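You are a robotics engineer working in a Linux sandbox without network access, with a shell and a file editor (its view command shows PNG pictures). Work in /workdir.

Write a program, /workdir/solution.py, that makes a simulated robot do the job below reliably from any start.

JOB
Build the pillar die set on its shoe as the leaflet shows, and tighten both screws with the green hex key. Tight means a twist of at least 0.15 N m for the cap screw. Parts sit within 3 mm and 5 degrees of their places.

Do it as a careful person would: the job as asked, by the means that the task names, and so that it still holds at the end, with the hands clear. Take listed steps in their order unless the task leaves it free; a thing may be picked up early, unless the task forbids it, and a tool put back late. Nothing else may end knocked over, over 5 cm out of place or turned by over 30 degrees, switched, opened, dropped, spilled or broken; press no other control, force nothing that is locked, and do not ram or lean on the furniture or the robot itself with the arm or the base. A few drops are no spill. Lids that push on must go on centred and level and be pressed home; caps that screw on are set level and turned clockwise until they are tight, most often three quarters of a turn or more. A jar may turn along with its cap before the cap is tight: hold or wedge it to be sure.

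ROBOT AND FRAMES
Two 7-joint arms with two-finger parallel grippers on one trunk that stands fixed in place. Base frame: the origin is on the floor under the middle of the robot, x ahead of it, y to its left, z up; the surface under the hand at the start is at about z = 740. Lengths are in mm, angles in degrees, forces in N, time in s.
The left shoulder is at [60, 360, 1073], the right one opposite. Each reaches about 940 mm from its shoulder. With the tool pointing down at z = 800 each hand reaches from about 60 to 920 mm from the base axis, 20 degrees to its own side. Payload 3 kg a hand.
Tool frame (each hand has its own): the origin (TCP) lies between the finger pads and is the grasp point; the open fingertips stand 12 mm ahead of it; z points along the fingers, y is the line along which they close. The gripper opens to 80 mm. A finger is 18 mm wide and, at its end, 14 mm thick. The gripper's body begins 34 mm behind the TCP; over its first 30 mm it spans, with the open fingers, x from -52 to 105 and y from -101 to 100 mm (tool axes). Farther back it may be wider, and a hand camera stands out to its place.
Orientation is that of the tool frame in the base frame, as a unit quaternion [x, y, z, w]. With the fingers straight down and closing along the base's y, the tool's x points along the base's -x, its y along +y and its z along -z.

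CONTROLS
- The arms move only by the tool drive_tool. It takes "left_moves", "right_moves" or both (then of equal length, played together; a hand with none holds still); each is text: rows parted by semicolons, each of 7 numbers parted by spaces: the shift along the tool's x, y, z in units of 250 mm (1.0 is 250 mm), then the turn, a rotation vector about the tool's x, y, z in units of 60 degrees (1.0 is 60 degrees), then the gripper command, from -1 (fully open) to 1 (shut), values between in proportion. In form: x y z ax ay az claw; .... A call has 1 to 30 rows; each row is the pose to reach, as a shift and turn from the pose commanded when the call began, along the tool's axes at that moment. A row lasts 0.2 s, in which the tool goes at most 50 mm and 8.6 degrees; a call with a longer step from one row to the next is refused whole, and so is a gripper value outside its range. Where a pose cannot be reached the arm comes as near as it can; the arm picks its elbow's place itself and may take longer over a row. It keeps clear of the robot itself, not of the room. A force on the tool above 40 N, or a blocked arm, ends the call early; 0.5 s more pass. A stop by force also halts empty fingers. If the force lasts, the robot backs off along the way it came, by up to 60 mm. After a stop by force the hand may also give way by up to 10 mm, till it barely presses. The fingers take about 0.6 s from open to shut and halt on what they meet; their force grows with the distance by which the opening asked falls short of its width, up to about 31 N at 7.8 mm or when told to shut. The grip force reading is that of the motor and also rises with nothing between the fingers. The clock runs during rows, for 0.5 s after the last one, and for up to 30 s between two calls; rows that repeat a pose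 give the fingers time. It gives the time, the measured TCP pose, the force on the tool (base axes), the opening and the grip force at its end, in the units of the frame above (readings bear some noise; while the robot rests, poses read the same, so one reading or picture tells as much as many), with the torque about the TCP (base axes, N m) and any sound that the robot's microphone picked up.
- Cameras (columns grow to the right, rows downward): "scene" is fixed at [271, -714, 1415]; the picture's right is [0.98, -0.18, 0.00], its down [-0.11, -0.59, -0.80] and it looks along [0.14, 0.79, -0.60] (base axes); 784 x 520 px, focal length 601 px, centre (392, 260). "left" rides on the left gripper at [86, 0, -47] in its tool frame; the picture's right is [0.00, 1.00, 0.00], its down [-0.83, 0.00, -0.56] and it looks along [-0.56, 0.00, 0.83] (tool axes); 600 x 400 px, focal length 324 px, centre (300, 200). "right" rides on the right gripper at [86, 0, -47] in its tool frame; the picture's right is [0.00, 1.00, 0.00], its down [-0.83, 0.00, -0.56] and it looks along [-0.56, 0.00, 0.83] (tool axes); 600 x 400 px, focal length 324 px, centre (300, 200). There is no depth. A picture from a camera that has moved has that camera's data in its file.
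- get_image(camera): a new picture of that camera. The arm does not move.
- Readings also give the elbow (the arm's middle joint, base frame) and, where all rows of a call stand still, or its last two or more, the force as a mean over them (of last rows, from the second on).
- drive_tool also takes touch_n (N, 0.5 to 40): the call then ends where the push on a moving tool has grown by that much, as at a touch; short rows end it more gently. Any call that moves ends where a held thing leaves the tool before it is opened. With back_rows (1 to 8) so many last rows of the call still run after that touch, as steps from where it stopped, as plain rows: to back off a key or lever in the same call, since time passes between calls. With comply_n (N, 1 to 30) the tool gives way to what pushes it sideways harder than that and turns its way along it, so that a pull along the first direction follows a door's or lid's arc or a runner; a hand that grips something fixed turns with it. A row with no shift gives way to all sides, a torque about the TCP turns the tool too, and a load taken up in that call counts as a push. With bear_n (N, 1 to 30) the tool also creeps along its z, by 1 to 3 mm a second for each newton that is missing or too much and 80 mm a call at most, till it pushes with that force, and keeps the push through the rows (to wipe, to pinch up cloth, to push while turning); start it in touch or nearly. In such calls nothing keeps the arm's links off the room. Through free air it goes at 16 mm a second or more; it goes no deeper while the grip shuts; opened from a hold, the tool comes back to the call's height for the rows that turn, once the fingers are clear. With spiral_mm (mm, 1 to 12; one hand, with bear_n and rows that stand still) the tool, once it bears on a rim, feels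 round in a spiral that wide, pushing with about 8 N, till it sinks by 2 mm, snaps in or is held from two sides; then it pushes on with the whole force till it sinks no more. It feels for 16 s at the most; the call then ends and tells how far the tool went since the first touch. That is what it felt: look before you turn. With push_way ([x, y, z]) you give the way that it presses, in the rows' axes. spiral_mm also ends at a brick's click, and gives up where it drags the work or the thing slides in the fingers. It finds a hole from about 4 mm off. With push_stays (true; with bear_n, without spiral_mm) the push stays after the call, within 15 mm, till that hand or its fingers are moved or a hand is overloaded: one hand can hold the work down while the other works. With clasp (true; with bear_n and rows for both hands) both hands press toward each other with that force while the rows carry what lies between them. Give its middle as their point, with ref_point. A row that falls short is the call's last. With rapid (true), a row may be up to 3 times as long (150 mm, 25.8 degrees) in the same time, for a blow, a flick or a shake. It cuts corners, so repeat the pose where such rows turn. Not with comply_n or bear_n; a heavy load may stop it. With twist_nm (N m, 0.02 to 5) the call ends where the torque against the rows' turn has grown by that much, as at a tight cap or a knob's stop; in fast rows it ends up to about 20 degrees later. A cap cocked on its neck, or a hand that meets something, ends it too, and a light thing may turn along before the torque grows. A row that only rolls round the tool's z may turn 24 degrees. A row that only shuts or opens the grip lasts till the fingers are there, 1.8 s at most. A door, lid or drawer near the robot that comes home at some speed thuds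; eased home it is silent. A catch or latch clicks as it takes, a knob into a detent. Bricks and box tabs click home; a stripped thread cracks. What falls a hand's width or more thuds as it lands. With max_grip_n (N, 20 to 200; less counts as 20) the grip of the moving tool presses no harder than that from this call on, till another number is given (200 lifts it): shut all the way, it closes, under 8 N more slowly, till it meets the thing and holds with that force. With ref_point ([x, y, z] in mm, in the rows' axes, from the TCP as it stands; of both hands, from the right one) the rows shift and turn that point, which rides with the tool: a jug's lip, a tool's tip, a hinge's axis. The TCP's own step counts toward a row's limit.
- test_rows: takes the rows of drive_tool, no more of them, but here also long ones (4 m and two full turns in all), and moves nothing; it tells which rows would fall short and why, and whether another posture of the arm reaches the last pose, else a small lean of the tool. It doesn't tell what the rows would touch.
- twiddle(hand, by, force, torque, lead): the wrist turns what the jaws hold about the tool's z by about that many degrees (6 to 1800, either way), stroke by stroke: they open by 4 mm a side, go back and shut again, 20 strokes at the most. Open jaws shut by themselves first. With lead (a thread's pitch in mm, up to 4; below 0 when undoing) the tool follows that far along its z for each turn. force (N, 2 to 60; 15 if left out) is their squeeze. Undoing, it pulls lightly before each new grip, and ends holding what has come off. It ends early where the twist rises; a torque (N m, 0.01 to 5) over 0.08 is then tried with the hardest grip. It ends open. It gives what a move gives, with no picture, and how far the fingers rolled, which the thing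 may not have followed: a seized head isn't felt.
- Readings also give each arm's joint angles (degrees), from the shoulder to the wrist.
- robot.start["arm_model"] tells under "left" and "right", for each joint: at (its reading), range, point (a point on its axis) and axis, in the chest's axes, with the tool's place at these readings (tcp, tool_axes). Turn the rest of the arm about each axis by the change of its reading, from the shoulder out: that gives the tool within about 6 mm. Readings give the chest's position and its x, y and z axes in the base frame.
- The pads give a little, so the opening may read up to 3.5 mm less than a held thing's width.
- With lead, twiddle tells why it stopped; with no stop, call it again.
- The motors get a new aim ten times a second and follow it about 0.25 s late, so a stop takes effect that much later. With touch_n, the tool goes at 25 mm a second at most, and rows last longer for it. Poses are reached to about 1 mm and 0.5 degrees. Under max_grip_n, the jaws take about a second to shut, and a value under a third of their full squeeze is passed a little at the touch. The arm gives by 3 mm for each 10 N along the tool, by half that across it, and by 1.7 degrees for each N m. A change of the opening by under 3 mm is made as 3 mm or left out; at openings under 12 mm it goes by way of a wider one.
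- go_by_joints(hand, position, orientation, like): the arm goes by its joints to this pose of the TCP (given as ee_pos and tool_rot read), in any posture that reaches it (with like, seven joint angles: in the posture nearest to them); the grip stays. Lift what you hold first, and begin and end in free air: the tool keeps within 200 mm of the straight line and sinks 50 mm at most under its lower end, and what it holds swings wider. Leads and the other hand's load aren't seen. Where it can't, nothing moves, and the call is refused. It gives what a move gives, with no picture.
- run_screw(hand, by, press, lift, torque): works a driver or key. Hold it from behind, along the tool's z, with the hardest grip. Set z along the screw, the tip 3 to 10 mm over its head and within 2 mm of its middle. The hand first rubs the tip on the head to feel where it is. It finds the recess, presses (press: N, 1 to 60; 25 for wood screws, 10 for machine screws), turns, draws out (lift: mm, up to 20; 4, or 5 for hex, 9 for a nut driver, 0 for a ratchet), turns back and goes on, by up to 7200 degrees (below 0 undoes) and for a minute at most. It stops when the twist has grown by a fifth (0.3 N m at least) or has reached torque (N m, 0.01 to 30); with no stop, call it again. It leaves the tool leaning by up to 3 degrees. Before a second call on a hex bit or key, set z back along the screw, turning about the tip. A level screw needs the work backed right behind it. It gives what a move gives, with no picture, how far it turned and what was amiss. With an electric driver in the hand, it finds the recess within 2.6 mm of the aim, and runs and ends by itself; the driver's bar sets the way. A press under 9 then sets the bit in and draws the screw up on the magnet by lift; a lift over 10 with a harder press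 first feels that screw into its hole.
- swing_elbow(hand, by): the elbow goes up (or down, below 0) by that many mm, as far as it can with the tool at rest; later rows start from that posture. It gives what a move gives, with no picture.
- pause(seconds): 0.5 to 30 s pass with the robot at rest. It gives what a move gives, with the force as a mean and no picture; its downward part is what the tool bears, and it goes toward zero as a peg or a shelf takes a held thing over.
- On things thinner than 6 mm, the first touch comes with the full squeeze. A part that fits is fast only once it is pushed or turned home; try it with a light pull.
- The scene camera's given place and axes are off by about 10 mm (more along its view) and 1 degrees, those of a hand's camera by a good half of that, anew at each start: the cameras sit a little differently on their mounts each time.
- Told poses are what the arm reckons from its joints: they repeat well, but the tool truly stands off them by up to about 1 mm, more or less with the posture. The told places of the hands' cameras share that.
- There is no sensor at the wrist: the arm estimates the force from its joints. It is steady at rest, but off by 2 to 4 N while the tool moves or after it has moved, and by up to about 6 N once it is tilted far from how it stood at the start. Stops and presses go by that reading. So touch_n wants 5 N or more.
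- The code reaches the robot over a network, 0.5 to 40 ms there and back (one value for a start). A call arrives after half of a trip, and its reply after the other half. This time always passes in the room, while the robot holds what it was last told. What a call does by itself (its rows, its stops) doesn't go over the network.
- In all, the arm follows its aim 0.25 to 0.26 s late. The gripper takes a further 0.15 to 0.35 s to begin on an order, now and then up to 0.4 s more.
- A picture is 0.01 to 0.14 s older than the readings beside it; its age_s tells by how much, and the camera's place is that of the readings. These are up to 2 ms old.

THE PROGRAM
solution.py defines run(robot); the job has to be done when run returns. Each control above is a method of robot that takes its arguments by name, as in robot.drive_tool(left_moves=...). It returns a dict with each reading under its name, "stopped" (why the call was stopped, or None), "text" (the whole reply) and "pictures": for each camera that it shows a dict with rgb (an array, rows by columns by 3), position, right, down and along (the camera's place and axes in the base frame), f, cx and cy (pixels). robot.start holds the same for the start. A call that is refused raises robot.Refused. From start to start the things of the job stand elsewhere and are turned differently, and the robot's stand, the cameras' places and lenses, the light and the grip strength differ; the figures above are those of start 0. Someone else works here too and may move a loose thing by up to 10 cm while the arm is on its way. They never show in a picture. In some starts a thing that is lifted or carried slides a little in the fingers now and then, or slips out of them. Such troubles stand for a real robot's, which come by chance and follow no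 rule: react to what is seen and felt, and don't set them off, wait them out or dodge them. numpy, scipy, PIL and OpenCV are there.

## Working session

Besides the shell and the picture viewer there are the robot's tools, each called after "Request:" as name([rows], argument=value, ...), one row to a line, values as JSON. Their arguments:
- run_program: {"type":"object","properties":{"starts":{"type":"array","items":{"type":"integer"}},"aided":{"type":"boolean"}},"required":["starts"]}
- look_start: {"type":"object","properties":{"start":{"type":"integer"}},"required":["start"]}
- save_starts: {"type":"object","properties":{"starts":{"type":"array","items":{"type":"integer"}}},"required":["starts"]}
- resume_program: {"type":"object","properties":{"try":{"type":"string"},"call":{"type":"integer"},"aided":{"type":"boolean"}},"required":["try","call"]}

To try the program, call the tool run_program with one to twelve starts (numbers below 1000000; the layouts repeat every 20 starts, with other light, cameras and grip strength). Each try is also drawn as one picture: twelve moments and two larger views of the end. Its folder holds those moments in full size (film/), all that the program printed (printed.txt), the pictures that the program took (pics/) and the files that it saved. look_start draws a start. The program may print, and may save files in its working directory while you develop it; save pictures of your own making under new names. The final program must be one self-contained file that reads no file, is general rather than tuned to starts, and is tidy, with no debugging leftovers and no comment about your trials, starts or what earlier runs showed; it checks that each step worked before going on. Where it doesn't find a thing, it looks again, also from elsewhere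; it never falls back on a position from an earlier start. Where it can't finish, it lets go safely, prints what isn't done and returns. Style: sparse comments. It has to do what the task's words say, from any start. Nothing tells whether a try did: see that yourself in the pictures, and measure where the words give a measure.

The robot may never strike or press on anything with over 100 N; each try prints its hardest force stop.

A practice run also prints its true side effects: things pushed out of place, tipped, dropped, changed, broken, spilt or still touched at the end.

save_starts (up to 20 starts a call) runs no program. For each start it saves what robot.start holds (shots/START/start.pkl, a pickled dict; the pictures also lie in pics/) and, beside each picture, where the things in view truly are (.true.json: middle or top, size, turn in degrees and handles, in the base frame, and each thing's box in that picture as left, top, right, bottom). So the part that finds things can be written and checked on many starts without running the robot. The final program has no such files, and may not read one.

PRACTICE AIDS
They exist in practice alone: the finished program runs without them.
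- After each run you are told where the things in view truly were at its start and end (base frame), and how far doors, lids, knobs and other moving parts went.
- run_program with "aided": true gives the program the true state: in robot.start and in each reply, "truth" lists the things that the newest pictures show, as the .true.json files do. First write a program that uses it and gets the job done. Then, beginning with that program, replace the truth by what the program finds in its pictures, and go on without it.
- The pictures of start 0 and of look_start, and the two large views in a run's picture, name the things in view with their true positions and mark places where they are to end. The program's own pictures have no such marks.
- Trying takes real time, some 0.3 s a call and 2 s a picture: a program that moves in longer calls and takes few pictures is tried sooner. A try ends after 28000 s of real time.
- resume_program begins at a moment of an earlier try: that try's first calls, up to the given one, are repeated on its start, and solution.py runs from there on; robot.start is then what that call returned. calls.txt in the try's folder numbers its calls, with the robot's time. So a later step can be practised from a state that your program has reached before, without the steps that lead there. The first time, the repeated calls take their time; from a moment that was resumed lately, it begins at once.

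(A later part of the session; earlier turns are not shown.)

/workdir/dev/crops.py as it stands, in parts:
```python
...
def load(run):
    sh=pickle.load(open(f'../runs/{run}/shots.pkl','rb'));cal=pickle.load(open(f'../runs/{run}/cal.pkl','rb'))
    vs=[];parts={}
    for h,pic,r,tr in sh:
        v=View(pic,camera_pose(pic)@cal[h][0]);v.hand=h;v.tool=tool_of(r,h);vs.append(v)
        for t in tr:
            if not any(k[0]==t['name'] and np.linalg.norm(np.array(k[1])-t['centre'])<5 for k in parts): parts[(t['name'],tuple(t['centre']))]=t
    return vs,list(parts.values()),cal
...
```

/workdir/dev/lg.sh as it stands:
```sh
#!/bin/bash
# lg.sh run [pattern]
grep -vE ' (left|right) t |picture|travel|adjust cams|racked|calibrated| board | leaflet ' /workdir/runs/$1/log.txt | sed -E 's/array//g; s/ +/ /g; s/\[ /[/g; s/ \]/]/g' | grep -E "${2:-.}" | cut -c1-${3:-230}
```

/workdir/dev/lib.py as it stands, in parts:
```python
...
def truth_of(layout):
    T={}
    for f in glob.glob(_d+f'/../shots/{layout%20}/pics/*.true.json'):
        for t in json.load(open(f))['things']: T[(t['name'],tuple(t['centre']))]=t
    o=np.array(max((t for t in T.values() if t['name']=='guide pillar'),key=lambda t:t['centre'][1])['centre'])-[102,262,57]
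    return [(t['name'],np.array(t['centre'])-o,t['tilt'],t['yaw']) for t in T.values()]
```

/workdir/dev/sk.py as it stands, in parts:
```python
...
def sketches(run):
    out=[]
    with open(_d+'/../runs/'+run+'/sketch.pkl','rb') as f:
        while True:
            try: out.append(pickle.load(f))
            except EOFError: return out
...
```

```bash
cd /workdir/dev; ./lg.sh 018_start89 'PLAN|TROUBLE|NO WAY|PUSH|HOLD|absent|lowered|confirm|Trace|spot strip|gripped|stopped at|sighted' 190 | awk '/PLAN stripper/{f=1} f' | head -50; echo; ./lg.sh 018_start91 'PLAN|TROUBLE|NO WAY|PUSH|HOLD|absent|lowered|confirm|Trace|spot|gripped|stopped at|sighted' 190 | awk '/PLAN blue/{f=1} f' | head -50
```

```text
 413.8 c187 PLAN stripper bridge [-171.91 -169.96 -3.01] 180.0 SET DOWN 17.4 r g1.6 w28 pick 2.0 6/ 88 o42 place 15.4 6/ 90 [-88 -161 9] t180
 428.0 c192 sighted stripper bridge 0.13 [0.42 0.22 0.1 0.79 0.31 -1.38] 43
 428.1 c192 TROUBLE the stripper bridge is not where it was
 449.9 c204 spot stripper bridge 0.86 (([-171.31, -115.54, -3.04]), 180.0) [44, 45, 46]
 455.4 c204 PLAN stripper bridge [-171.31 -115.54 -3.04] 180.0 SET DOWN 17.4 l g1.6 w28 pick 2.0 6/ -95 o42 place 15.4 6/ -30 [-88 -160 9] t180
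 467.6 c209 sighted stripper bridge 0.73 [0.29 -0.08 0.31 -0.49 0.15 0.01] 47
 474.8 c213 gripped stripper bridge want 28 got 27.7 off [-0.15 -0.15 0.17]
 520.2 c235 spot stripper bridge 0.83 (([-87.55, -159.76, 9.]), 180.0) [49, 50, 51]
 528.1 c235 PLAN stripper bridge [-87.55 -159.76 9.] 180.0 SET DOWN 17.0 r g1.6 w28 pick 1.8 6/ -30 o42 place 15.2 6/ -60 [-88 -160 9] t180
 537.9 c239 sighted stripper bridge 0.75 [-0.52 -0.1 0.73 -0.22 -0.43 -0.06] 52
 551.2 c243 gripped stripper bridge want 28 got 27.7 off [0.05 0.15 -0.02]
 592.9 c263 spot stripper bridge 0.88 (([-87.68, -160.17, 9.01]), 180.0) [54, 55, 56]
 598.7 c263 PLAN stripper bridge [-87.68 -160.17 9.01] 180.0 SET DOWN 17.4 r g1.6 w28 pick 2.0 6/ 119 o42 place 15.4 6/ 150 [-88 -160 9] t180
 606.2 c267 sighted stripper bridge 0.74 [0.21 -0.77 0.76 0.3 0.04 0.11] 57
 613.2 c271 gripped stripper bridge want 28 got 27.7 off [-0.03 0.3 0.47]
 651.0 c290 spot stripper bridge 0.8 (([-88.44, -159.24, 9.]), 180.0) [59, 60, 61]
 659.7 c290 PLAN stripper bridge [-88.44 -159.24 9.] 180.0 SET DOWN 17.1 r g1.6 w28 pick 1.8 6/ -30 o42 place 15.3 6/ -60 [-88 -160 9] t180
 666.7 c294 sighted stripper bridge 0.73 [-0.62 -0.04 0.69 -0.11 -0.56 0.07] 62
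 679.9 c298 gripped stripper bridge want 28 got 27.7 off [-0.15 0.08 0.01]
 715.6 c317 spot stripper bridge 0.87 (([-87.53, -159.56, 9.]), 180.0) [64, 65, 66]
 722.6 c317 PLAN stripper bridge [-87.53 -159.56 9.] 180.0 SET DOWN 17.4 r g1.6 w28 pick 2.0 6/ 120 o42 place 15.4 6/ 150 [-88 -160 9] t180
 731.6 c321 sighted stripper bridge 0.76 [0.53 -0.79 0.67 0.36 0.14 -0.08] 67
 741.5 c325 gripped stripper bridge want 28 got 27.7 off [0.6 -0.27 0.61]
 778.2 c344 spot stripper bridge 0.78 (([-88.12, -159.2 , 9.]), 180.0) [69, 70, 71]
 784.8 c344 PLAN stripper bridge [-88.12 -159.2 9.] 180.0 SET DOWN 17.1 r g1.6 w28 pick 1.8 6/ -30 o42 place 15.3 6/ -60 [-88 -160 9] t180
 792.4 c348 sighted stripper bridge 0.73 [-0.54 -0.22 0.77 -0.15 -0.48 0.12] 72
 802.9 c352 gripped stripper bridge want 28 got 27.7 off [0.14 0.62 0.37]
 845.0 c372 spot stripper bridge 0.86 (([-87.83, -160.46, 8.99]), 180.0) [74, 75, 76]
 852.8 c372 PLAN stripper bridge [-87.83 -160.46 8.99] 180.0 SET DOWN 17.4 r g1.6 w28 pick 2.0 6/ 120 o42 place 15.4 6/ 150 [-88 -160 9] t180
 861.1 c376 sighted stripper bridge 0.75 [0.51 -0.75 0.63 0.37 0.11 -0.09] 77
 871.7 c380 gripped stripper bridge want 28 got 27.7 off [-0.19 -0.02 -0.05]
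 908.1 c399 spot stripper bridge 0.8 (([-88.7 , -159.77, 9.]), 180.0) [79, 80, 81]
 915.9 c399 PLAN stripper bridge [-88.7 -159.77 9.] 180.0 SET DOWN 17.1 r g1.6 w28 pick 1.8 6/ -30 o42 place 15.3 6/ -60 [-88 -160 9] t180
 925.3 c403 sighted stripper bridge 0.73 [-0.62 0.19 0.63 0. -0.59 0.23] 82
 934.8 c407 gripped stripper bridge want 28 got 27.7 off [0.52 0.09 0.04]
 976.2 c426 spot stripper bridge 0.89 (([-87.91, -160.43, 8.99]), 180.0) [84, 85, 86]
 983.3 c426 PLAN stripper bridge [-87.91 -160.43 8.99] 180.0 SET DOWN 17.4 r g1.6 w28 pick 2.0 6/ 120 o42 place 15.4 6/ 150 [-88 -160 9] t180
 992.8 c430 sighted stripper bridge 0.75 [0.36 -0.63 0.71 0.37 0.05 -0.09] 87
1002.6 c434 gripped stripper bridge want 28 got 27.7 off [0.66 -0.07 -0.2]
1046.2 c454 spot stripper bridge 0.81 (([-89.2 , -158.91, 9.]), 180.0) [89, 90, 91]
1057.5 c454 PLAN stripper bridge [-89.2 -158.91 9.] 180.0 SET DOWN 17.1 r g1.6 w28 pick 1.8 6/ -30 o42 place 15.3 6/ -60 [-88 -160 9] t180
1068.1 c458 sighted stripper bridge 0.74 [-0.56 -0.22 0.71 -0.1 -0.55 0.06] 92
1077.7 c462 gripped stripper bridge want 28 got 27.7 off [-0.64 0.13 -0.2]
1123.7 c481 spot stripper bridge 0.88 (([-87.76, -159.59, 9.01]), 180.0) [94, 95, 96]
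1130.7 c481 PLAN stripper bridge [-87.76 -159.59 9.01] 180.0 SET DOWN 17.4 r g1.6 w28 pick 2.0 6/ 120 o42 place 15.4 6/ 150 [-88 -160 9] t180
1141.7 c485 sighted stripper bridge 0.74 [0.7 -0.59 0.67 0.25 0.1 0.02] 97
1153.0 c489 gripped stripper bridge want 28 got 27.7 off [0.16 0.15 -0.59]
1177.6 c499 Traceback (most recent call last):

 952.5 c395 PLAN blue top plate [92.17 0.15 6.93] 0.0 SET DOWN 13.1 r g11.3 w71 pick 11.6 12/ -30 o80 place 1.4 12/ -0 [17 163 7] t0
 967.2 c400 sighted blue top plate 0.65 [-0.15 -0.31 -0.16 -0.58 -0.95 -0.3] 78
 979.9 c404 gripped blue top plate want 71.0 got 0.0 off [-0.84 1.65 0.71]
 986.5 c408 TROUBLE the blue top plate could not be lifted
1002.1 c418 spot blue top plate 0.87 (([112.45, -26.95, 6.93]), 0.0) [79, 80, 81]
1008.1 c418 PLAN blue top plate [112.45 -26.95 6.93] 0.0 SET DOWN 14.8 l g11.7 w68 pick 13.4 12/ -30 o76 place 1.4 12/ 3 [17 163 7] t0
1025.0 c423 sighted blue top plate 0.73 [0.04 0.82 0.12 -0.62 -0.96 -0.16] 82
1070.0 c427 gripped blue top plate want 68.4 got 43.6 off [3. 11.62 -0.13]
1085.1 c431 TROUBLE the blue top plate could not be lifted
1110.1 c442 spot blue top plate 0.52 (([127.9 , -28.26, 16.94]), 20.7) [83, 84, 85]
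1114.3 c442 PUSH blue top plate right [135.92 -139.54 15.26] [0. 55. 0.]
1170.2 c462 spot blue top plate 0.99 (([119.74, 13.36, 6.95]), 0.0) [86, 87, 88]
1175.3 c462 PLAN blue top plate [119.74 13.36 6.95] 0.0 SET DOWN 14.6 r g12.7 w49 pick 13.1 0/ 30 o63 place 1.5 0/-120 [17 163 7] t0
1189.7 c467 sighted blue top plate 0.71 [0.01 -0.33 -0. 0.44 -1.04 0.24] 89
1201.5 c471 gripped blue top plate want 49.1 got 0.0 off [0.13 0.31 0.11]
1208.1 c475 TROUBLE the blue top plate could not be lifted
1223.3 c485 spot blue top plate 0.73 (([130.57, 37.57, 6.78]), 1.2) [90, 91, 92]
1229.6 c485 PLAN blue top plate [130.57 37.57 6.78] 1.0 SET DOWN 18.3 l g13.9 w51 pick 16.0 26/ 140 o59 place 2.3 27/ -13 [-18 200 7] t0
1243.2 c490 sighted blue top plate 0.64 [-0.68 0.49 -0.61 -0.25 1.45 0.15] 93
1252.2 c494 gripped blue top plate want 50.8 got 0.0 off [-0.29 0.37 0.23]
1259.8 c498 TROUBLE the blue top plate could not be lifted
1281.4 c509 spot blue top plate 0 None [94, 95, 96]
1312.4 c525 spot blue top plate 0 None [94, 95, 96, 97, 98, 99, 100, 101]
1339.1 c541 spot blue top plate 0 None [94, 95, 96, 97, 98, 99, 100, 101, 102, 103, 104, 105, 106]
1349.5 c547 spot blue top plate 0 None [107, 108]
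1359.3 c553 spot blue top plate 0 None [109, 110]
1368.4 c559 spot blue top plate 0 None [111, 112]
1378.9 c565 spot blue top plate 0 None [113, 114]
1389.3 c571 spot blue top plate 0 None [115, 116]
1397.8 c577 spot blue top plate 0 None [117, 118]
1407.6 c583 spot blue top plate 0 None [119, 120]
1417.3 c589 spot blue top plate 0 None [121, 122]
1431.4 c598 spot blue top plate 0 None [123, 124, 125]
1453.4 c614 spot blue top plate 0 None [123, 124, 125, 126, 127, 128, 129, 130]
1475.6 c630 spot blue top plate 0 None [123, 124, 125, 126, 127, 128, 129, 130, 131, 132, 133, 134, 135]
1489.4 c636 spot blue top plate 0 None [136, 137]
1500.8 c642 spot blue top plate 0 None [138, 139]
1513.1 c648 spot blue top plate 0 None [140, 141]
1526.1 c654 spot blue top plate 0 None [142, 143]
1536.6 c660 spot blue top plate 0 None [144, 145]
1546.5 c666 spot blue top plate 0 None [146, 147]
1555.0 c672 spot blue top plate 0 None [148, 149]
1565.0 c678 spot blue top plate 0 None [150, 151]
1565.1 c678 Traceback (most recent call last):
```

```bash
cd /workdir/runs; for d in 018_*; do echo $d $(grep -E '^ *[0-9]+\.[0-9] c' $d/log.txt | tail -1 | cut -c1-14) $(stat -c '%w | %y' $d/log.txt | cut -c1-60) $(ls -l --time-style=full-iso $d/state_*.pkl | head -1 | awk '{print $7}' | cut -c1-8); done; cd ../dev; cat fake.py lib.py sk.py; df -h /workdir | tail -1
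```

```text
018_start81 1294.5 c515 ri 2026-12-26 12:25:00.978918174 +0000 | 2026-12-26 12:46:35.39 12:27:27
018_start82 2672.6 c881 ri 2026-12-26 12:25:00.410918150 +0000 | 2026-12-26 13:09:32.95 12:27:30
018_start83 2486.4 c1317 r 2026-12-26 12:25:02.362918232 +0000 | 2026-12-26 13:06:28.77 12:27:35
018_start86 2255.5 c754 ri 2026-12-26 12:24:23.446916591 +0000 | 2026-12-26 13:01:58.88 12:27:14
018_start88 8710.9 c1353 r 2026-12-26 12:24:22.242916540 +0000 | 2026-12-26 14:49:33.04 12:26:44
018_start89 1183.0 c502 ri 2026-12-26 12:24:23.430916590 +0000 | 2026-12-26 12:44:06.32 12:26:46
018_start90 2299.3 c784 ri 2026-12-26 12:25:41.362919877 +0000 | 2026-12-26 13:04:00.59 12:27:42
018_start91 1571.6 c680 ri 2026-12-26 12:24:22.626916556 +0000 | 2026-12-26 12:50:34.16 12:26:36
018_start97 3606.4 c1093 r 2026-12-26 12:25:03.214918268 +0000 | 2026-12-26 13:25:09.53 12:27:33
from lib import *
import lib
class FakeRobot:
    class Refused(Exception): pass
    def __init__(s,n): s.start=pickle.load(open(f'../shots/{n%20}/start.pkl','rb'))
def offline_scene(run):
    n=int(run.split('start')[1]);cell=Cell(FakeRobot(n));vs=load_views(run)
    for arm in cell.arms:
        L=[v for v in vs if v.arm.side==arm.side];arm.lens,arm.bench=L[0].arm.lens,L[0].arm.bench
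        for v in L:v.arm=arm
        balance(arm,L)
    sc=Scene(cell)
    f=f'/tmp/scene_{run}.pkl'
    if os.path.exists(f):
        sc.leaflet,P=pickle.load(open(f,'rb'));sc.leaflet=[(LEAFLET,T) for T in sc.leaflet]
        for p,T in zip(sc.parts,P):p.pose=T
    else:
        sc.leaflet=leaflet_in(Search(vs,sc.things(),None))
        for p in sc.parts: sc.spot(p,vs[1:])
        pickle.dump(([T for _,T in sc.leaflet],[p.pose for p in sc.parts]),open(f,'wb'))
    sc.update();return sc,vs
if __name__=='__main__':
    lib.VERBOSE=True
    for r in sys.argv[1:]: offline_scene('009_start'+r)
import glob,os,pickle,json,sys,time
_d=os.path.dirname(os.path.abspath(__file__))
for _f in sorted(glob.glob(_d+'/src/*.py'))+[_d+'/hooks.py']: exec(compile(open(_f).read(),_f,'exec'))
OFFLINE=True
def tool_of(r,h): return pose(r[h+'_ee_pos'],Rotation.from_quat(r[h+'_tool_rot']).as_matrix())
def draw(view,things,scale=2,crop=None,others=(),rot=True):
    im=cv2.resize(view.rgb.astype('u1'),None,fx=scale,fy=scale,interpolation=cv2.INTER_CUBIC)
    for sh,T in things:
        P,uv,n,l,k=view.trace(sh,T,others)
        for u,kk in zip(uv,k):
            cv2.circle(im,tuple(np.round(((u+0.5)*scale-0.5)*16).astype(int)),10,[(0,255,0),(255,0,255),(255,255,0)][kk],-1,cv2.LINE_AA,4)
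    if crop is not None:
        c,r=crop;c=(np.array(c)*scale).astype(int);r=int(r*scale)
        im=cv2.copyMakeBorder(im,r,r,r,r,cv2.BORDER_CONSTANT);c=np.clip(c,0,np.array(im.shape[1::-1])-2*r)
        im=im[c[1]:c[1]+2*r,c[0]:c[0]+2*r]
    return np.ascontiguousarray(im[::-1,::-1]) if rot else im
def sheet(ims,cols,out='/tmp/m.png'):
    h=max(i.shape[0] for i in ims);w=max(i.shape[1] for i in ims)
    W=np.zeros((h*((len(ims)+cols-1)//cols),w*cols,3),'u1')
    for k,i in enumerate(ims): W[k//cols*h:k//cols*h+i.shape[0],k%cols*w:k%cols*w+i.shape[1]]=i
    cv2.imwrite(out,W[...,::-1])
def label(im,t,y=14):
    cv2.putText(im,t,(3,y),0,.45,(0,0,0),3);cv2.putText(im,t,(3,y),0,.45,(255,255,255),1);return im
np.set_printoptions(precision=2,suppress=True,linewidth=200)
class FakeArm:
    pass
def load_views(run,recal=True):
    d=_d+'/../runs/'+run;out=[];cal=pickle.load(open(d+'/cal.pkl','rb')) if recal and os.path.exists(d+'/cal.pkl') else None
    arms={}
    with open(d+'/views.pkl','rb') as f:
        while True:
            try: r=pickle.load(f)
            except EOFError: break
            pic=dict(r['picture']);pic['rgb']=cv2.imdecode(pic['rgb'],1)
            lens,bench=cal[r['side']][:2] if cal else (r['lens'],r['bench'])
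            tool=inv(bench)@r['told']
            scr=[(FINGER,tool@F) for F in finger_poses(r['width'])]
            ch=inv(bench)@r['bench']
            scr+=[(s,ch@T) for s,T in zip((HAND,FINGER,FINGER),(r['screens'][-3:] if len(r['screens'])>3 else []) if len(r['screens'])<7 else r['screens'][2:5])]
            v=View(pic,tool@lens,scr);a=arms.setdefault(r['side'],FakeArm());a.side=r['side'];a.lens=lens;a.bench=bench;a.gain=r['gain']
            v.arm=a;v.told=r['told'];v.index=r['index'];v.tool=tool;out.append(v)
    return out
def truth_of(layout):
    T={}
    for f in glob.glob(_d+f'/../shots/{layout%20}/pics/*.true.json'):
        for t in json.load(open(f))['things']: T[(t['name'],tuple(t['centre']))]=t
    o=np.array(max((t for t in T.values() if t['name']=='guide pillar'),key=lambda t:t['centre'][1])['centre'])-[102,262,57]
    return [(t['name'],np.array(t['centre'])-o,t['tilt'],t['yaw']) for t in T.values()]
from lib import *
import lib
def sketches(run):
    out=[]
    with open(_d+'/../runs/'+run+'/sketch.pkl','rb') as f:
        while True:
            try: out.append(pickle.load(f))
            except EOFError: return out
from lib import _d,_shapes
if __name__=='__main__':
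    run=sys.argv[1];vs={v.index:v for v in load_views(run)};S=_shapes();ims=[];sk=sketches(run)
    R=float(os.environ.get('R',55));N=int(os.environ.get('N',300))
    for k in map(int,sys.argv[2:]):
        cams,bodies=sk[k];B=[(S[n],T) for n,T in bodies]
        for i,c in cams:
            v=vs[i];v.camera=c;uv,d=v.project(B[0][1][:3,3]);r=min(R*v.f/d,200);sc=N/2/r
            im=cv2.resize(v.rgb.astype('u1'),None,fx=sc,fy=sc,interpolation=cv2.INTER_CUBIC)
            for j,(sh,T) in enumerate(B if not os.environ.get('RAW') else []):
                P,u,n,l,kk=v.trace(sh,T,B[:j]+B[j+1:])
                for q in u: cv2.circle(im,tuple(np.round(((q+0.5)*sc-0.5)*16).astype(int)),8,(0,255,0) if j==0 else (255,0,255),-1,cv2.LINE_AA,4)
            im=cv2.copyMakeBorder(im,N//2,N//2,N//2,N//2,cv2.BORDER_CONSTANT);c=np.clip((uv*sc).astype(int),0,np.array(im.shape[1::-1])-N)
            ims.append(label(np.ascontiguousarray(im[c[1]:c[1]+N,c[0]:c[0]+N][::-1,::-1]),f'{k} v{i} {bodies[0][0]}'))
    sheet(ims,int(os.environ.get('C',4)));print(len(sk),'sketches')
/dev/vda        252G  4.6G   77G   6% /
```

```bash
cd /workdir/dev; cat src/32_relief.py src/34_find.py
```

```text
# ---------------------------------------------------------------- what stands in the way

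FINGER_SKIN, HAND_SKIN = skin(FINGER, 4.5), skin(HAND, 11)
HAND_SKIN = HAND_SKIN[HAND_SKIN[:, 2] > -200]


class Relief:
    """The height of everything on the table, on a grid of millimetres."""
    ORIGIN, SIZE = np.array([-450, -750]), (1100, 1500)

    def __init__(self, things):
        self.height = np.full(self.SIZE, TABLE, np.float32)
        self.grown = {}
        for shape, T in things:
            back = inv(T)
            for s in shape.solids:
                corners = apply(T, s.corners())[:, :2] - self.ORIGIN
                (i0, j0), (i1, j1) = np.clip([corners.min(0) - 1, corners.max(0) + 3], 0, self.SIZE).astype(int)
                i, j = np.mgrid[i0:i1, j0:j1]
                enter, leave = s.span(apply(back, np.stack([i + self.ORIGIN[0], j + self.ORIGIN[1], 0 * i + 900], -1)), -back[:3, 2])
                window = self.height[i0:i1, j0:j1]
                np.maximum(window, np.where(enter < leave, 900 - enter, TABLE), out=window)

    def at(self, points, margin=0):
        """The greatest height within margin of each point; the least for a margin below 0."""
        cell = 1 if margin < 10 else 5
        if margin not in self.grown:
            coarse = cv2.dilate(self.height, np.ones((cell, cell), np.uint8))[::cell, ::cell]
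            self.grown[margin] = (cv2.dilate if margin > 0 else cv2.erode)(coarse, disc(abs(margin) / cell))
        grown = self.grown[margin]
        index = np.clip(((points[..., :2] - self.ORIGIN) / cell + 0.5).astype(int), 0, np.array(grown.shape) - 1)
        return grown[index[..., 0], index[..., 1]]

    def headroom(self, points, margin):
        return (points[..., 2] - self.at(points, margin)).min(-1, initial=np.inf)


def disc(radius):
    r = np.arange(-int(radius), int(radius) + 1)
    return (np.hypot(r[:, None], r) <= radius + 0.01).astype(np.uint8)
# ---------------------------------------------------------------- finding parts

BOARD_COLOUR = np.array([96, 115, 136])


def ramp(x, a, b):
    return np.clip((x - a) / (b - a), 0, 1)


def likeness(view, colour):
    """For each pixel, how much it looks like that colour, up to 255; the board's colour sets the white balance."""
    if colour not in view.maps:
        r, g, b = np.log(cv2.GaussianBlur(view.rgb * np.float32(view.arm.gain), (0, 0), 0.8) + 10).transpose(2, 0, 1)
        rg, gb, light = r - g, g - b, (r + g + b) / 3
        red, tint = ramp(rg - gb, 0.3, 0.55), np.hypot(rg, gb + 0.02)
        dark = np.maximum(ramp(light, 4.1, 3.7) * ramp(tint, 0.3, 0.18), ramp(light, 3.5, 3.2) * ramp(tint, 0.6, 0.4))
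        share = {
            'red': lambda: red,
            'bronze': lambda: ramp(rg + gb + 0.3 * ramp(light, 4.4, 3.6), 0.55, 0.85) * ramp(rg - 0.2 * gb, 0.05, 0.15) * (1 - red),
            'yellow': lambda: ramp(gb - rg, 0.25, 0.45) * ramp(rg, -0.2, -0.08),
            'gold': lambda: ramp(gb - rg, 0.15, 0.35) * ramp(rg, -0.2, -0.08),
            'blue': lambda: ramp(-rg - gb, 0.55, 0.8),
            'green': lambda: ramp(-rg, 0.3, 0.5) * ramp(gb, 0.1, 0.3),
            'black': lambda: np.maximum(dark, ramp(tint, 0.16, 0.08) * ramp(light, 5.1, 4.6)),
            'steel': lambda: np.maximum(ramp(light, 4.3, 3.9) * ramp(tint + 0.3 * gb, 0.45, 0.3), ramp(np.hypot(0.6 * rg - 0.02, gb), 0.17, 0.1)),
            'white': lambda: ramp(tint, 0.2, 0.12) * ramp(light, 4.5, 4.8),
        }[colour]()
        view.maps[colour] = np.uint8(255 * share)
    return view.maps[colour]


def balance(arm, views):
    x, y = np.mgrid[-120:60:6, -280:281:6].reshape(2, -1)
    points = np.c_[x, y, 0 * x][np.abs(y) > 105]
    pixels = [v.sample(v.rgb, v.project(points)[0])[v.shows(points)] for v in views]
    arm.gain = BOARD_COLOUR / np.median(np.vstack(pixels), 0)


def open_pixels(view, things):
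    """1 where the view isn't taken up by the fingers or the given things."""
    mask = np.zeros(view.rgb.shape[:2], np.uint8)
    mask[2:-2, 2:-2] = 1
    for shape, T in view.screens + things:
        for s in shape.solids:
            uv, depth = view.project(apply(T, s.corners()))
            if depth.min() > 15:
                cv2.fillConvexPoly(mask, cv2.convexHull(uv.round().astype(np.int32)), 0)
    return cv2.erode(mask, disc(1.5))


class Search:
    """Looks for parts in some views, given the things that are known to be there."""

    def __init__(self, views, things, relief):
        self.views, self.things, self.relief = views, things, relief
        self.open = {view: open_pixels(view, things) for view in views}

    def mean(self, colour, points, views):
        """The summed likeness at the points over the views, and the number of views that count for each."""
        total, count = 0, 0
        for view in views:
            uv, depth = view.project(points)
            weight = view.sample(self.open[view], uv) * (depth > 20) * np.minimum(300 / depth, 1.5)
            total, count = total + weight * view.sample(likeness(view, colour), uv) / 255, count + weight
        return total, count

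    def seeds(self, kind, middle, reach):
        cell = 3
        x, y = np.mgrid[-reach[0]:reach[0] + 1:cell, -reach[1]:reach[1] + 1:cell]
        points = np.stack([x + middle[0], y + middle[1], 0.0 * x], -1)
        half = np.sort(np.ptp(kind.shape.corners, axis=0)) / 2
        points[..., 2] = self.relief.at(points) + min(half[0], 9)
        total, count = self.mean(kind.colour, points, self.views)
        share = (total / (count + 0.4)).astype(np.float32) ** 2
        size = max(np.sqrt(half[1] * half[2]) * 0.55, 4) / cell
        score = cv2.GaussianBlur(share, (0, 0), size) - 0.8 * cv2.GaussianBlur(share, (0, 0), 2.5 * size)
        peaks = np.argwhere((score == cv2.dilate(score, disc(size + 2))) & (score > 0.03))
        return [points[i, j] for i, j in sorted(peaks, key=lambda ij: -score[tuple(ij)]) if not self.on_leaflet(points[i, j])]

    def best_views(self, point, n=5):
        ball = point + 8 * np.vstack([np.eye(3), -np.eye(3)[:2]])
        seen = [(view.shows(ball, self.things, 10).mean() / view.project(point)[1], i) for i, view in enumerate(self.views)]
        return [self.views[i] for share, i in sorted(seen, reverse=True)[:n] if share > 0]

    def coloured(self, kind, flesh, views):
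        """The likeness and the weight of the views, summed over each set of a part's inner points."""
        sums = [self.mean(colour, flesh[..., kind.flesh_colours == colour, :], views) for colour in set(kind.flesh_colours)]
        return sum(total.sum(-1) for total, _ in sums), sum(count.sum(-1) for _, count in sums)

    def lay(self, kind, turns, spots, views):
        """Lowers the part, in each of the turns, onto each of its spots; gives the best pose of each turn and its score."""
        hulls = kind.skin[::max(len(kind.skin) // 70, 1)] @ turns.transpose(0, 2, 1)
        places = spots - np.array([self.relief.headroom(hull + spot[:, None], -2) for hull, spot in zip(hulls, spots)])[..., None] * Z
        total, count = self.coloured(kind, (kind.flesh @ turns.transpose(0, 2, 1))[:, None] + places[:, :, None], views)
        doubt = 0.15 * count.max() + 1
        score = (total + 0.4 * doubt) / (count + doubt)
        return places[np.arange(len(turns)), score.argmax(1)], score.max(1)

    def guesses(self, kind, seed, views):
        """Ways in which the part may rest at the seed, flat or leaning on a step; those that fit its colours best."""
        ring = (kind.shape.radius + 10) * np.array([turn(Z, a)[:3, 0] for a in range(0, 360, 15)])
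        downhill = -np.minimum(self.relief.at(seed + ring), self.relief.at(seed) + 16) @ unit(ring)
        leans = [np.eye(4)] + [turn(np.cross(Z, downhill), a) for a in (14, 28, 42) if np.linalg.norm(downhill) > 8]
        turns = []
        for rest in kind.rests:
            upright = abs(rest[2, 2]) > 0.999
            yaws = [0] if kind.round and upright else range(0, 180 if upright else 360, 10 if kind.shape.radius > 35 else 15)
            turns += [(lean @ turn(Z, yaw) @ rest)[:3, :3] for yaw in yaws for lean in leans]
        turns = np.array(turns)
        grid = np.array([(i, j, 0) for i in range(-2, 3) for j in range(-2, 3) if i * i + j * j < 6])
        places, spread = np.tile(seed, (len(turns), 1)), max(kind.shape.radius / 4.5, 4.5)
        for kept in (150, 100, 60):
            places, score = self.lay(kind, turns, places[:, None] + spread * grid, views[:4])
            order = np.argsort(-score)[:kept]
            turns, places, score, spread = turns[order], places[order], score[order], spread / 2.5
        found = []
        for R, place in zip(turns[score > max(0.3, score[0] - 0.22)], places):
            if len(found) < 14 and all(np.dot(misfit(kind, pose(place, R), other), (2, 1)) > 22 for other in found):
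                found.append(pose(place, R))
        return found

    def near(self, T):
        return [(BOARD, np.eye(4))] + [(shape, place) for shape, place in self.things
                                       if np.linalg.norm(place[:3, 3] - T[:3, 3]) < shape.radius + 160]

    def on_leaflet(self, point):
        return point[2] > 12 and any(shape.distance(apply(inv(T), point)) < 30 for shape, T in self.things if shape is LEAFLET)

    def merit(self, kind, T, views):
        if self.on_leaflet(T[:3, 3]):
            return 0
        total, count = self.coloured(kind, apply(T, kind.flesh), views)
        afloat = max(self.relief.headroom(apply(T, kind.skin), 2), -self.relief.headroom(apply(T, kind.skin), -3))
        return support(kind.shape, T, views, self.near(T)) * ramp(total / (count + 8), 0.1, 0.6) * ramp(afloat, 16, 3)

    def refine(self, kind, T, views, reaches=(6, 5, 4, 3)):
        T = kind.tidy(fit(kind.shape, T, views, stiffness(5, 12), self.near(T), reaches)[0])
        return self.merit(kind, T, views), T

    def polish(self, kind, T, views):
        """Fits again from slightly different poses, and lays the part flat where it seems to lie so."""
        best = self.refine(kind, T, views, (3, 3, 2, 2))
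        for _ in range(4):
            T = best[1]
            along = T[:3, 2 if kind.round else 1]
            starts = [T, shifted(T, 3 * along), shifted(T, -3 * along), self.levelled(kind, T, 25)]
            again = max((self.refine(kind, start, views, (4, 3, 3, 2, 2)) for start in starts), key=first)
            best, gain = max(best, again, key=first), again[0] - best[0]
            if gain < 0.02:
                break
        T = self.levelled(kind, best[1], 7)
        T = fit(kind.shape, T, views, stiffness([3, 3, 0.05], [0.05, 0.05, 8]), self.near(T), (3, 2, 2))[0]
        return max(best, (self.merit(kind, T, views) * 1.1, kind.tidy(T)), key=first)

    def levelled(self, kind, T, within):
        downs = [S[:3, :3] @ -rest[2, :3] for rest in kind.rests for S in kind.symmetries()]
        down = max((T[:3, :3] @ down for down in downs), key=lambda down: -down[2])
        if angle(down, -Z) > within:
            return T
        T = pose(T[:3, 3], swing(down, -Z)[:3, :3] @ T[:3, :3])
        return shifted(T, -Z * self.relief.headroom(apply(T, kind.skin), -3))

    def seated(self, kind, seat):
        """How well the views show the part at a seat that holds it, and its pose there."""
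        views, best = self.best_views(apply(seat, 0.7 * kind.top * Z)), (0, seat)
        for yaw in sorted(range(-84, 91, 12), key=abs) if kind is KEY else [0]:
            for start in wobbles(kind, seat @ turn(Z, yaw)) if best[0] < LIKELY else ():
                T = fit(kind.shape, start, views, stiffness(1, [1, 1, 4]), self.near(seat), (3, 3, 2, 2))[0]
                best = max(best, (support(kind.shape, T, views, self.near(T)), T), key=first)
        return best

    def absent(self, kind, T):
        views = [v for v in self.views if v.project(T[:3, 3])[1] < 380 and v.shows(apply(T, kind.flesh), self.things, 12).mean() > 0.85]
        if not views:
            return False
        T = fit(kind.shape, T, views, stiffness(1.5, 3), self.near(T), (3, 2))[0]
        return support(kind.shape, T, views, self.near(T)) < 0.27

    def find(self, kind, middle=(0, 0), reach=(270, 420), hints=()):
        """The best pose for a part of that kind near the middle, and before it its merit, from 0 to 1."""
        best = 0, None
        for seed in [*hints, *self.seeds(kind, middle, reach)[:8]]:
            views = self.best_views(seed[:3, 3] if seed.ndim == 2 else seed)
            if views and best[0] < SURE:
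                guesses = [seed] if seed.ndim == 2 else self.guesses(kind, seed, views)
                rough = sorted((self.refine(kind, T, views[:4]) for T in guesses), key=first, reverse=True)
                best = max([best] + [self.polish(kind, T, views) for merit, T in rough[:3] if merit > max(0.22, 0.75 * rough[0][0])],
                           key=first)
        return best


def first(pair):
    return pair[0]


SURE, LIKELY = 0.6, 0.47


def wobbles(kind, seat):
    """The seat and, for the key, the poses to which it may lean in its holder."""
    foot = pose((kind.bottom + 10) * Z)
    return [seat] + [seat @ foot @ turn(turn(Z, a)[:3, 0], 2.8) @ inv(foot) for a in range(0, 360, 45) if kind is KEY]


def is_seated(kind, T, seat):
    foot = kind.bottom * Z
    return np.linalg.norm(apply(T, foot) - apply(seat, foot)) < 2.5 and angle(T[:3, 2], seat[:3, 2]) < 7


def misfit(kind, A, B):
    """How far two placements of a part differ in mm and degrees, its symmetry aside."""
    mm = np.linalg.norm(A[:3, 3] - B[:3, 3])
    if kind.round:
        degrees = angle(A[:3, 2], B[:3, 2])
        return mm, min(degrees, 180 - degrees) if kind.reversible else degrees
    return mm, min(gap(A @ S, B)[1] for S in kind.symmetries())
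```

```bash
cd /workdir/dev; for r in 82 97 86 90; do echo == $r; ./lg.sh 018_start$r 'TROUBLE|NO WAY|PUSH|HOLD|absent|SET DOWN|stopped at|SQUARE|PLAN blue|CHECKPOINT.*(built|tight)' 170; done
```

```text
== 82
1016.7 c401 PLAN blue top plate [92.27 0. 7.] 0.0 SET DOWN 9.4 r g6.6 w67 pick 7.9 0/ 60 o75 place 1.5 -0/ 60 [17 198 7] t0
1053.6 c415 TROUBLE the blue top plate could not be lifted
1078.5 c425 PLAN blue top plate [83.74 -6.11 6.97] 0.0 SET DOWN 7.5 l g4.1 w53 pick 5.9 12/ 60 o61 place 1.7 12/ 25 [-18 165 7] t0
1157.0 c455 PLAN blue top plate [-17. 164.84 7.] 0.0 fit 1.1 r g0.7 w52 pick 0.9 0/ 30 o66 place 0.1 0/ 90 [-25 0 85] t0
1367.6 c542 PLAN cap screw on the left [-61.04 -140.47 5.46] 82.0 SET DOWN 11.8 r g2.8 w13 pick 3.0 -8/ 36 o27 place 8.9 -8/ -60 [-85 -196 5] t82
1509.3 c604 PLAN cap screw on the right [-0.85 -119.46 5.46] 82.0 SET DOWN 19.0 r g6.2 w13 pick 8.7 26/-100 o21 place 10.2 20/ 68 [-36 -166 6] t88
1669.0 c668 CHECKPOINT 668 built
2622.6 c856 CHECKPOINT 856 tight
2622.6 c856 SQUARE (0.9014772048148214, 2.597590550299593) [(' plate', ([-25.11, 0.39, 85.3])), ('e bush', ([-24.01, 63.41, 87.66])), ('e bush', ([-24.96, -66.12, 87.18])
2668.2 c879 SQUARE (0.4720073880401944, 0.32256991884245745) [(' plate', ([-25.35, -0.94, 85.33])), ('e bush', ([-24.13, 63.3 , 87.65])), ('e bush', ([-24.55, -66.15, 87.
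== 97
 311.0 c132 TROUBLE the die plate slipped out
 788.9 c332 TROUBLE the guide bush slipped out
1013.0 c413 PLAN blue top plate [92.12 -0.12 6.98] 0.0 SET DOWN 8.3 r g5.7 w67 pick 7.1 0/ 120 o75 place 1.2 0/ 60 [-32 -166 7] t0
1050.0 c427 TROUBLE the blue top plate could not be lifted
1068.2 c437 PLAN blue top plate [94.04 -3.23 7.03] 0.0 fit 1.3 r g0.8 w52 pick 1.0 12/ -60 o66 place 0.4 12/ -90 [-25 0 85] t0
1291.4 c529 PLAN cap screw on the left [43.89 -182.8 5.49] 82.0 SET DOWN 11.5 r g2.4 w13 pick 2.5 -2/ 89 o27 place 9.0 -2/ -60 [-49 -166 5] t82
1429.0 c591 PLAN cap screw on the right [1.31 -271.92 5.49] 82.0 SET DOWN 13.8 r g4.2 w13 pick 4.6 0/ -0 o27 place 9.2 -0/ -49 [-2 -248 5] t82
1569.1 c652 CHECKPOINT 652 built
2116.6 c732 TROUBLE the cap screw on the left does not tighten
2191.6 c754 TROUBLE the hex key is not where it was
3545.3 c1068 CHECKPOINT 1068 tight
3545.3 c1068 SQUARE (0.9908982290338788, 2.6213637365269427) [(' plate', ([-24.82, 0.84, 85.34])), ('e bush', ([-23.76, 64.18, 87.33])), ('e bush', ([-27.89, -64.53, 87.3
3601.7 c1091 SQUARE (0.4824404327070743, 0.28718837870403563) [(' plate', ([-25.72, 0.57, 85.31])), ('e bush', ([-24.48, 64.14, 87.31])), ('e bush', ([-27.53, -64.87, 87.
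== 86
1020.6 c410 PLAN blue top plate [92.13 0.09 6.98] 0.0 fit 6.7 r g2.7 w52 pick 6.4 -0/ 90 o71 place 0.3 0/ 90 [-25 0 85] t0
1257.6 c498 PLAN cap screw on the left [-14.99 -160.77 5.48] 82.0 SET DOWN 11.4 r g2.4 w13 pick 2.6 -2/ 90 o27 place 8.8 -2/-150 [-50 -166 5] t82
1404.9 c560 PLAN cap screw on the right [137.09 -173.15 -0.97] 112.0 SET DOWN 19.2 r g6.1 w15 pick 7.6 0/ 20 o23 place 11.6 0/-155 [-1 -240 11] t112
1418.7 c564 TROUBLE the cap screw is not where it was
1440.5 c576 PLAN cap screw on the right [163.76 -93.24 -6.52] 82.0 SET DOWN 15.1 r g5.4 w30 pick 5.6 -12/ 0 o44 place 9.5 -12/ 108 [17 -199 5] t82
1552.5 c631 CHECKPOINT 631 built
== 90
 914.4 c386 PLAN blue top plate [92.18 -0.05 6.92] 0.0 SET DOWN 8.5 r g5.7 w67 pick 7.1 0/ 60 o75 place 1.4 0/ 90 [17 163 7] t0
 948.9 c400 TROUBLE the blue top plate could not be lifted
 976.1 c411 PLAN blue top plate [93.09 0.71 6.9] 0.0 fit 3.9 l g3.1 w52 pick 3.5 6/-119 o66 place 0.4 6/ -90 [-25 0 85] t0
1318.7 c545 PLAN cap screw on the right [-59.87 -145.91 5.47] 82.0 SET DOWN 12.4 r g2.4 w13 pick 2.8 -14/ 86 o27 place 9.6 -8/ -60 [-88 -190 6] t88
1456.4 c609 CHECKPOINT 609 built
```

```bash
cd /workdir/dev; ./lg.sh 018_start88 '.' 210 | awk '/gripped punch/{f=1} f' | head -24; grep -E ' c5(4[0-9]|5[0-3]) left t' ../runs/018_start88/log.txt | cut -c1-220
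```

```text
1544.2 c526 gripped punch want 17.8 got 16.6 off [0.59 0.71 -0.1]
1583.9 c535 in hand 0.33 [0.71 -0.48 -0.24 -0.06 -0.8 -0.11]
1585.4 c535 refit [('spring', 1.0, 0.8), ('bridge', 0.6, 0.9), ('e bush', 1.5, 2.1), ('e bush', 0.7, 0.7)]
1585.4 c535 gauged [0.34, 0.55] [-5.47 -1.14 -6.83 -0.04 -34. -0.] [-0.0, 0.91] [109, 243]
1594.0 c540 in hand 0.48 [-0.47 0.4 -1.14 -0.1 -1.37 1.2]
1595.6 c540 refit [('pillar', 0.2, 0.7)]
1595.6 c540 gauged [0.39, 0.58] [-0.35 -0.51 -0.2 -0.16 -1.72 1.83] [-0.0, 0.91] [108, 246]
1607.8 c542 lowered punch to 113.1 aim 99.5 F [0. 0.4 1.3] off [0.07 -0.99]
1618.0 c547 in hand 0.5 [0.03 0.31 -1.18 -0.13 -0.61 1.26]
1619.5 c547 refit []
1619.5 c547 gauged [0.37, 0.6] [0.06 -0.35 -0.5 -0.24 -0.53 2.38] [-0.0, 0.89] [108, 246]
1629.4 c549 stopped at 113.5
1766.8 c550 spiralled ['chest position: [0.0, 0.2, 1073.1]', 'chest axes: [[1.0, 0.0, 0.0], [0.0, 1.0, 0.0], [0.0, 0.0, 1.0]]', 'stops so far: 1', 'stopped in row 2 (left hand): it sank and bears again, or is h
1766.8 c550 lowered punch to 87.1 aim 102.8 F [-1.1 1.5 1.2] off [-3.36 0.98]
1788.2 c558 confirm punch 0.42 [-24.48 0.89 79.32] lean [0.06 0.14] yaw 0.4 profile [(79, 0.42), (80, 0.38), (83, 0.24), (88, 0.18), (91, 0.08)]
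1799.9 c565 confirm punch 0.42 [-24.46 0.93 79.59] lean [0.24 0.24] yaw 0.4 profile [(79, 0.42), (80, 0.42), (83, 0.26), (87, 0.2), (91, 0.18)]
1800.7 c565 refit [('pillar', 0.3, 1.2), (' plate', 0.5, 1.8), ('spring', 0.4, 0.7), ('e bush', 0.8, 0.6)]
1800.8 c565 CHECKPOINT 565 shank plate
1802.5 c565 PLAN shank plate [20.08 -264.17 19.] 0.0 fit 3.8 l g2.3 w20 pick 3.3 -18/ 2 o34 place 0.6 -18/ 179 [-25 0 111] t0
1817.6 c570 sighted shank plate 0.71 [0.75 2.52 -0.28 0.09 -0.09 0.38] 120
1826.9 c574 gripped shank plate want 20 got 19.6 off [-0.44 -0.43 0.15]
1856.9 c583 in hand 0.61 [-0.17 0.12 0.46 0.51 -0.07 0.5]
1857.4 c583 refit [('pillar', 0.4, 1.3), ('spring', 0.8, 1.0), ('bridge', 0.7, 0.2), ('e bush', 0.7, 0.8)]
1857.4 c583 gauged [0.53, 0.64] [-1.11 1.16 0.82 0.11 -0.1 0.55] [0.0, -0.93] [98, 301]
1598.9 c541 left t 802.2 at [-14.76  -1.42 140.19] F [-0.   1.3 -0.5] w 17.8 q [ 25.  75.  13.  47.  27. 147.  36.] stopped in row 2 (left hand): the arm was blocked; the commanded pose is now the measured one
1607.8 c542 left t 803.9 at [-14.46  -1.91 133.39] F [0.  0.4 1.3] w 17.8 q [ 26.  77.  13.  45.  27. 147.  36.] stopped in row 6 (left hand): the force on the tool changed by as much as was asked; the commanded pose now
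1612.4 c543 left t 804.9 at [-14.36  -0.63 141.79] F [-0.4  1.  -1.9] w 17.8 q [ 25.  76.  13.  46.  28. 148.  37.] 
1613.9 c544 left t 805.9 at [-14.36  -0.63 141.79] F [-0.4  0.9 -2. ] w 17.8 q [ 25.  76.  13.  46.  28. 148.  37.] 
1622.7 c548 left t 809.7 at [-14.66  -1.02 137.29] F [ 0.5  1.3 -1.5] w 17.8 q [ 25.  76.  12.  46.  29. 148.  40.] 
1629.4 c549 left t 811.0 at [-14.66  -1.21 133.59] F [-0.4  1.1  0.2] w 17.8 q [ 26.  77.  12.  45.  29. 148.  40.] stopped in row 4 (left hand): the force on the tool changed by as much as was asked; the commanded pose 
1766.8 c550 left t 827.6 at [-18.17  -0.24 107.29] F [-1.1  1.5  1.2] w 17.2 q [ 25.  79.  14.  45.  24. 145.  29.] stopped in row 2 (left hand): it sank and bears again, or is held from two sides; the commanded pose is 
1773.4 c551 left t 828.5 at [-18.17  -0.24 107.19] F [-1.   1.1  0.3] w 32.2 q [ 25.  79.  14.  45.  24. 145.  29.] 
1777.4 c552 left t 829.5 at [-18.17  -0.24 107.29] F [-1.   1.1  0.3] w 32.2 q [ 25.  79.  14.  45.  24. 145.  29.] 
1782.1 c553 left t 831.0 at [-18.27  -0.27 119.39] F [-0.9  0.8 -1.8] w 32.2 q [ 25.  76.  14.  48.  24. 145.  29.] 
```

```bash
cd /workdir/dev; export OMP_NUM_THREADS=1; python3 - <<'E'
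from sk import *
sk=sketches('018_start88')
for k,(c,b) in enumerate(sk):
    if b[0][0]=='punch': print(k,[i for i,_ in c])
E
python3 - <<'E'
import subprocess
E
cat build.py | head -40
```

```text
27 [110, 111]
28 [112, 113]
29 [114, 115]
30 [116, 117, 118, 119]
import glob,sys,os,re,base64,zlib
d=os.path.dirname(os.path.abspath(__file__))
files=sorted(glob.glob(d+'/src/*.py'))
src='\n\n\n'.join(open(f).read().strip('\n') for f in files)+'\n'
if len(sys.argv)>1 and sys.argv[1]=='final':
    src=''.join(l for l in src.splitlines(True) if not l.rstrip().endswith('# dev')).replace('  # final','')
    src=re.sub(r'\n\n\n(    def )',r'\n\n\1',src)
    src=re.sub(r'except (Trouble) as trouble:',r'except \1:',src)
else:
    src=''.join(l for l in src.splitlines(True) if not l.rstrip().endswith('# final'))
    src+='\n\n'+open(d+'/hooks.py').read()
    for extra in sys.argv[1:]:
        if extra.endswith('.pkl'): src+='\nRESUME = %r\n'%base64.b64encode(zlib.compress(open(extra,'rb').read())).decode()
        elif '=' in extra: src+='\n'+extra+'\n'
        else: src+='\n\n'+open(extra).read()
compile(src,'solution.py','exec')
open(d+'/../solution.py','w').write(src)
print(src.count('\n'),'lines')
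```

```bash
cd /workdir/dev; export OMP_NUM_THREADS=1; R=45 python3 sk.py 018_start88 27 28 29 30
```

```text
92 sketches
```

View /tmp/m.png

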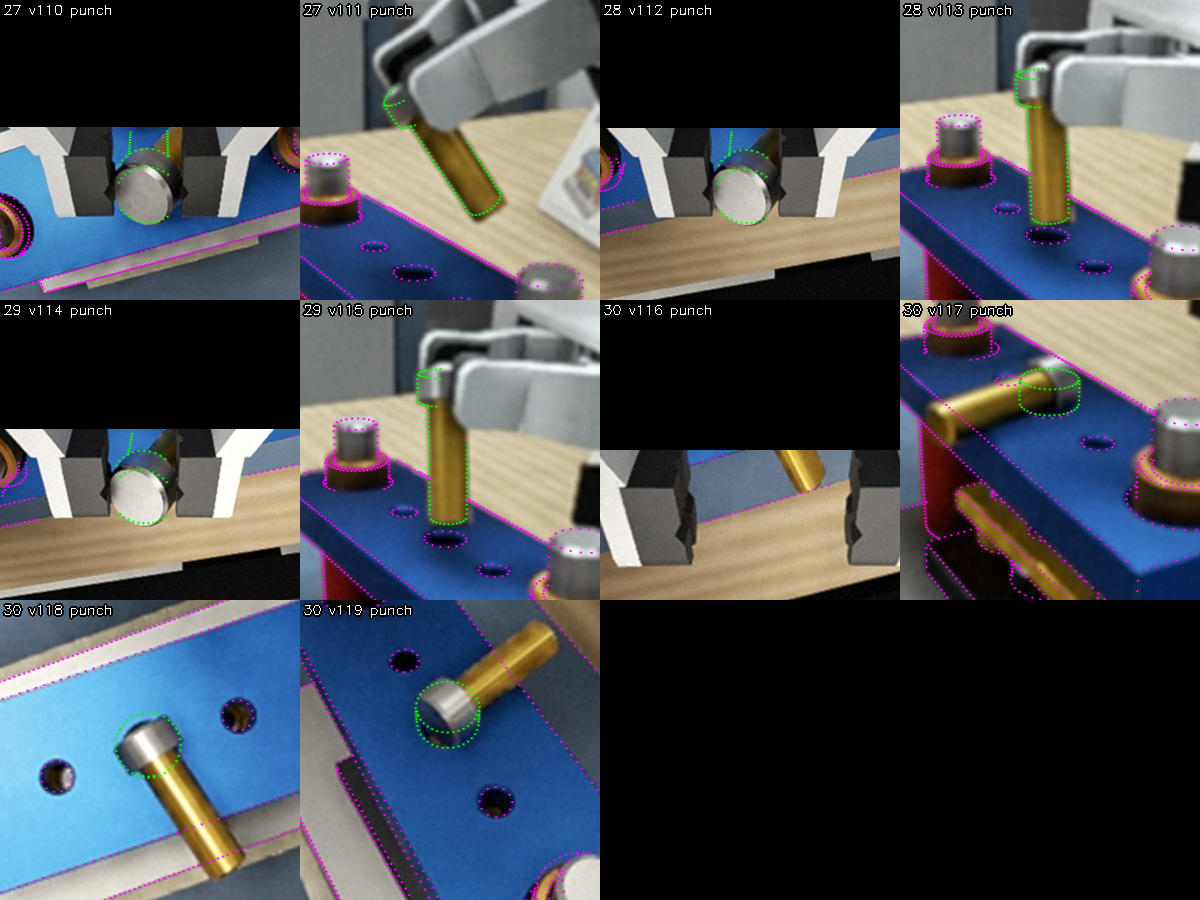

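```bash
cd /workdir/dev; export OMP_NUM_THREADS=1; grep -h " leaflet " ../runs/01[78]_*/log.txt ../runs/009_*/log.txt 2>/dev/null | cut -c1-120; for r in 81 82 90 91 97 86; do grep "CHECKPOINT.*blue" ../runs/018_start$r/log.txt; done; python3 - <<'E'
from lib import *
import glob
for n in range(20):
    L=None
    for f in glob.glob(f'../shots/{n}/pics/*.true.json'):
        for t in json.load(open(f))['things']:
            if 'leaflet' in t['name']: L=t
    tr=truth_of(n)
    print(n,[(a[:5],b.round(),c,d) for a,b,c,d in tr if 'leaflet' in a or 'blue' in a])
E
```

```text
 838.8 c59 leaflet 0.83838594 [182.   8. -12.] 0.0
 215.6 c59 leaflet 0.72153914 [170.  28. -12.] -6.000000000000001
 208.9 c59 leaflet 0.7316356 [218.   4. -12.] -15.999999999999996
 117.3 c59 leaflet 0.71971065 [178. 136. -12.] -8.0
 213.9 c59 leaflet 0.7615251 [202.  68. -12.] 12.0
 119.9 c59 leaflet 0.72111744 [202.  48. -12.] 4.0
 216.3 c59 leaflet 0.78938925 [150. -16. -12.] 0.0
 206.3 c59 leaflet 0.76707935 [206.  96. -12.] -13.999999999999998
 205.4 c59 leaflet 0.6987537 [210. -80. -12.] 13.999999999999998
 115.6 c59 leaflet 0.73015976 [206. -68. -12.] 4.0
 112.6 c59 leaflet 0.7149247 [182.  48. -12.] -9.999999999999998
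 112.1 c59 leaflet 0.67024267 [162.  72. -12.] 2.0
 108.1 c59 leaflet 0.79890823 [182.   8. -12.] 0.0
 111.6 c59 leaflet 0.72015786 [170.  24. -12.] -6.000000000000001
 109.2 c59 leaflet 0.78190106 [214. -24. -12.] 13.999999999999998
 135.0 c74 leaflet 0.74697566 [194.  80. -12.] -4.0
 109.2 c59 leaflet 0.7594891 [206.  80. -12.] -12.0
 113.7 c59 leaflet 0.7043036 [202.  52. -12.] 4.0
 103.9 c59 leaflet 0.7438735 [174.  20. -12.] -2.0
 110.3 c59 leaflet 0.77472824 [150. -20. -12.] 0.0
 101.5 c59 leaflet 0.7194162 [182.  44. -12.] -9.999999999999998
 963.3 c406 CHECKPOINT 406 blue top plate
1007.3 c401 CHECKPOINT 401 blue top plate
 909.8 c386 CHECKPOINT 386 blue top plate
 946.2 c395 CHECKPOINT 395 blue top plate
1004.8 c413 CHECKPOINT 413 blue top plate
1019.4 c410 CHECKPOINT 410 blue top plate
0 [('blue ', array([92.,  0.,  7.]), 0, -90.0)]
1 [('blue ', array([77., 13.,  7.]), 0, 89.0)]
2 [('blue ', array([92.,  0.,  7.]), 0, -90.0)]
3 [('blue ', array([92.,  0.,  7.]), 0, -90.0)]
4 [('blue ', array([92.,  0.,  7.]), 0, -90.0)]
5 [('blue ', array([92.,  0.,  7.]), 0, -90.0)]
6 [('blue ', array([92.,  0.,  7.]), 0, -90.0)]
7 [('blue ', array([92.,  0.,  7.]), 0, -90.0)]
8 [('blue ', array([92.,  0.,  7.]), 0, -90.0)]
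9 [('blue ', array([92.,  0.,  7.]), 0, -90.0)]
10 [('blue ', array([92.,  0.,  7.]), 0, -90.0)]
11 [('blue ', array([92.,  0.,  7.]), 0, -90.0)]
12 [('blue ', array([92.,  0.,  7.]), 0, -90.0)]
13 [('blue ', array([92.,  0.,  7.]), 0, -90.0)]
14 [('blue ', array([92.,  0.,  7.]), 0, -90.0)]
15 [('blue ', array([92.,  0.,  7.]), 0, -90.0)]
16 [('blue ', array([105.,  11.,   7.]), 0, -73.0)]
17 [('blue ', array([92.,  0.,  7.]), 0, -90.0)]
18 [('blue ', array([92.,  0.,  7.]), 0, -90.0)]
19 [('blue ', array([92.,  0.,  7.]), 0, -90.0)]
```

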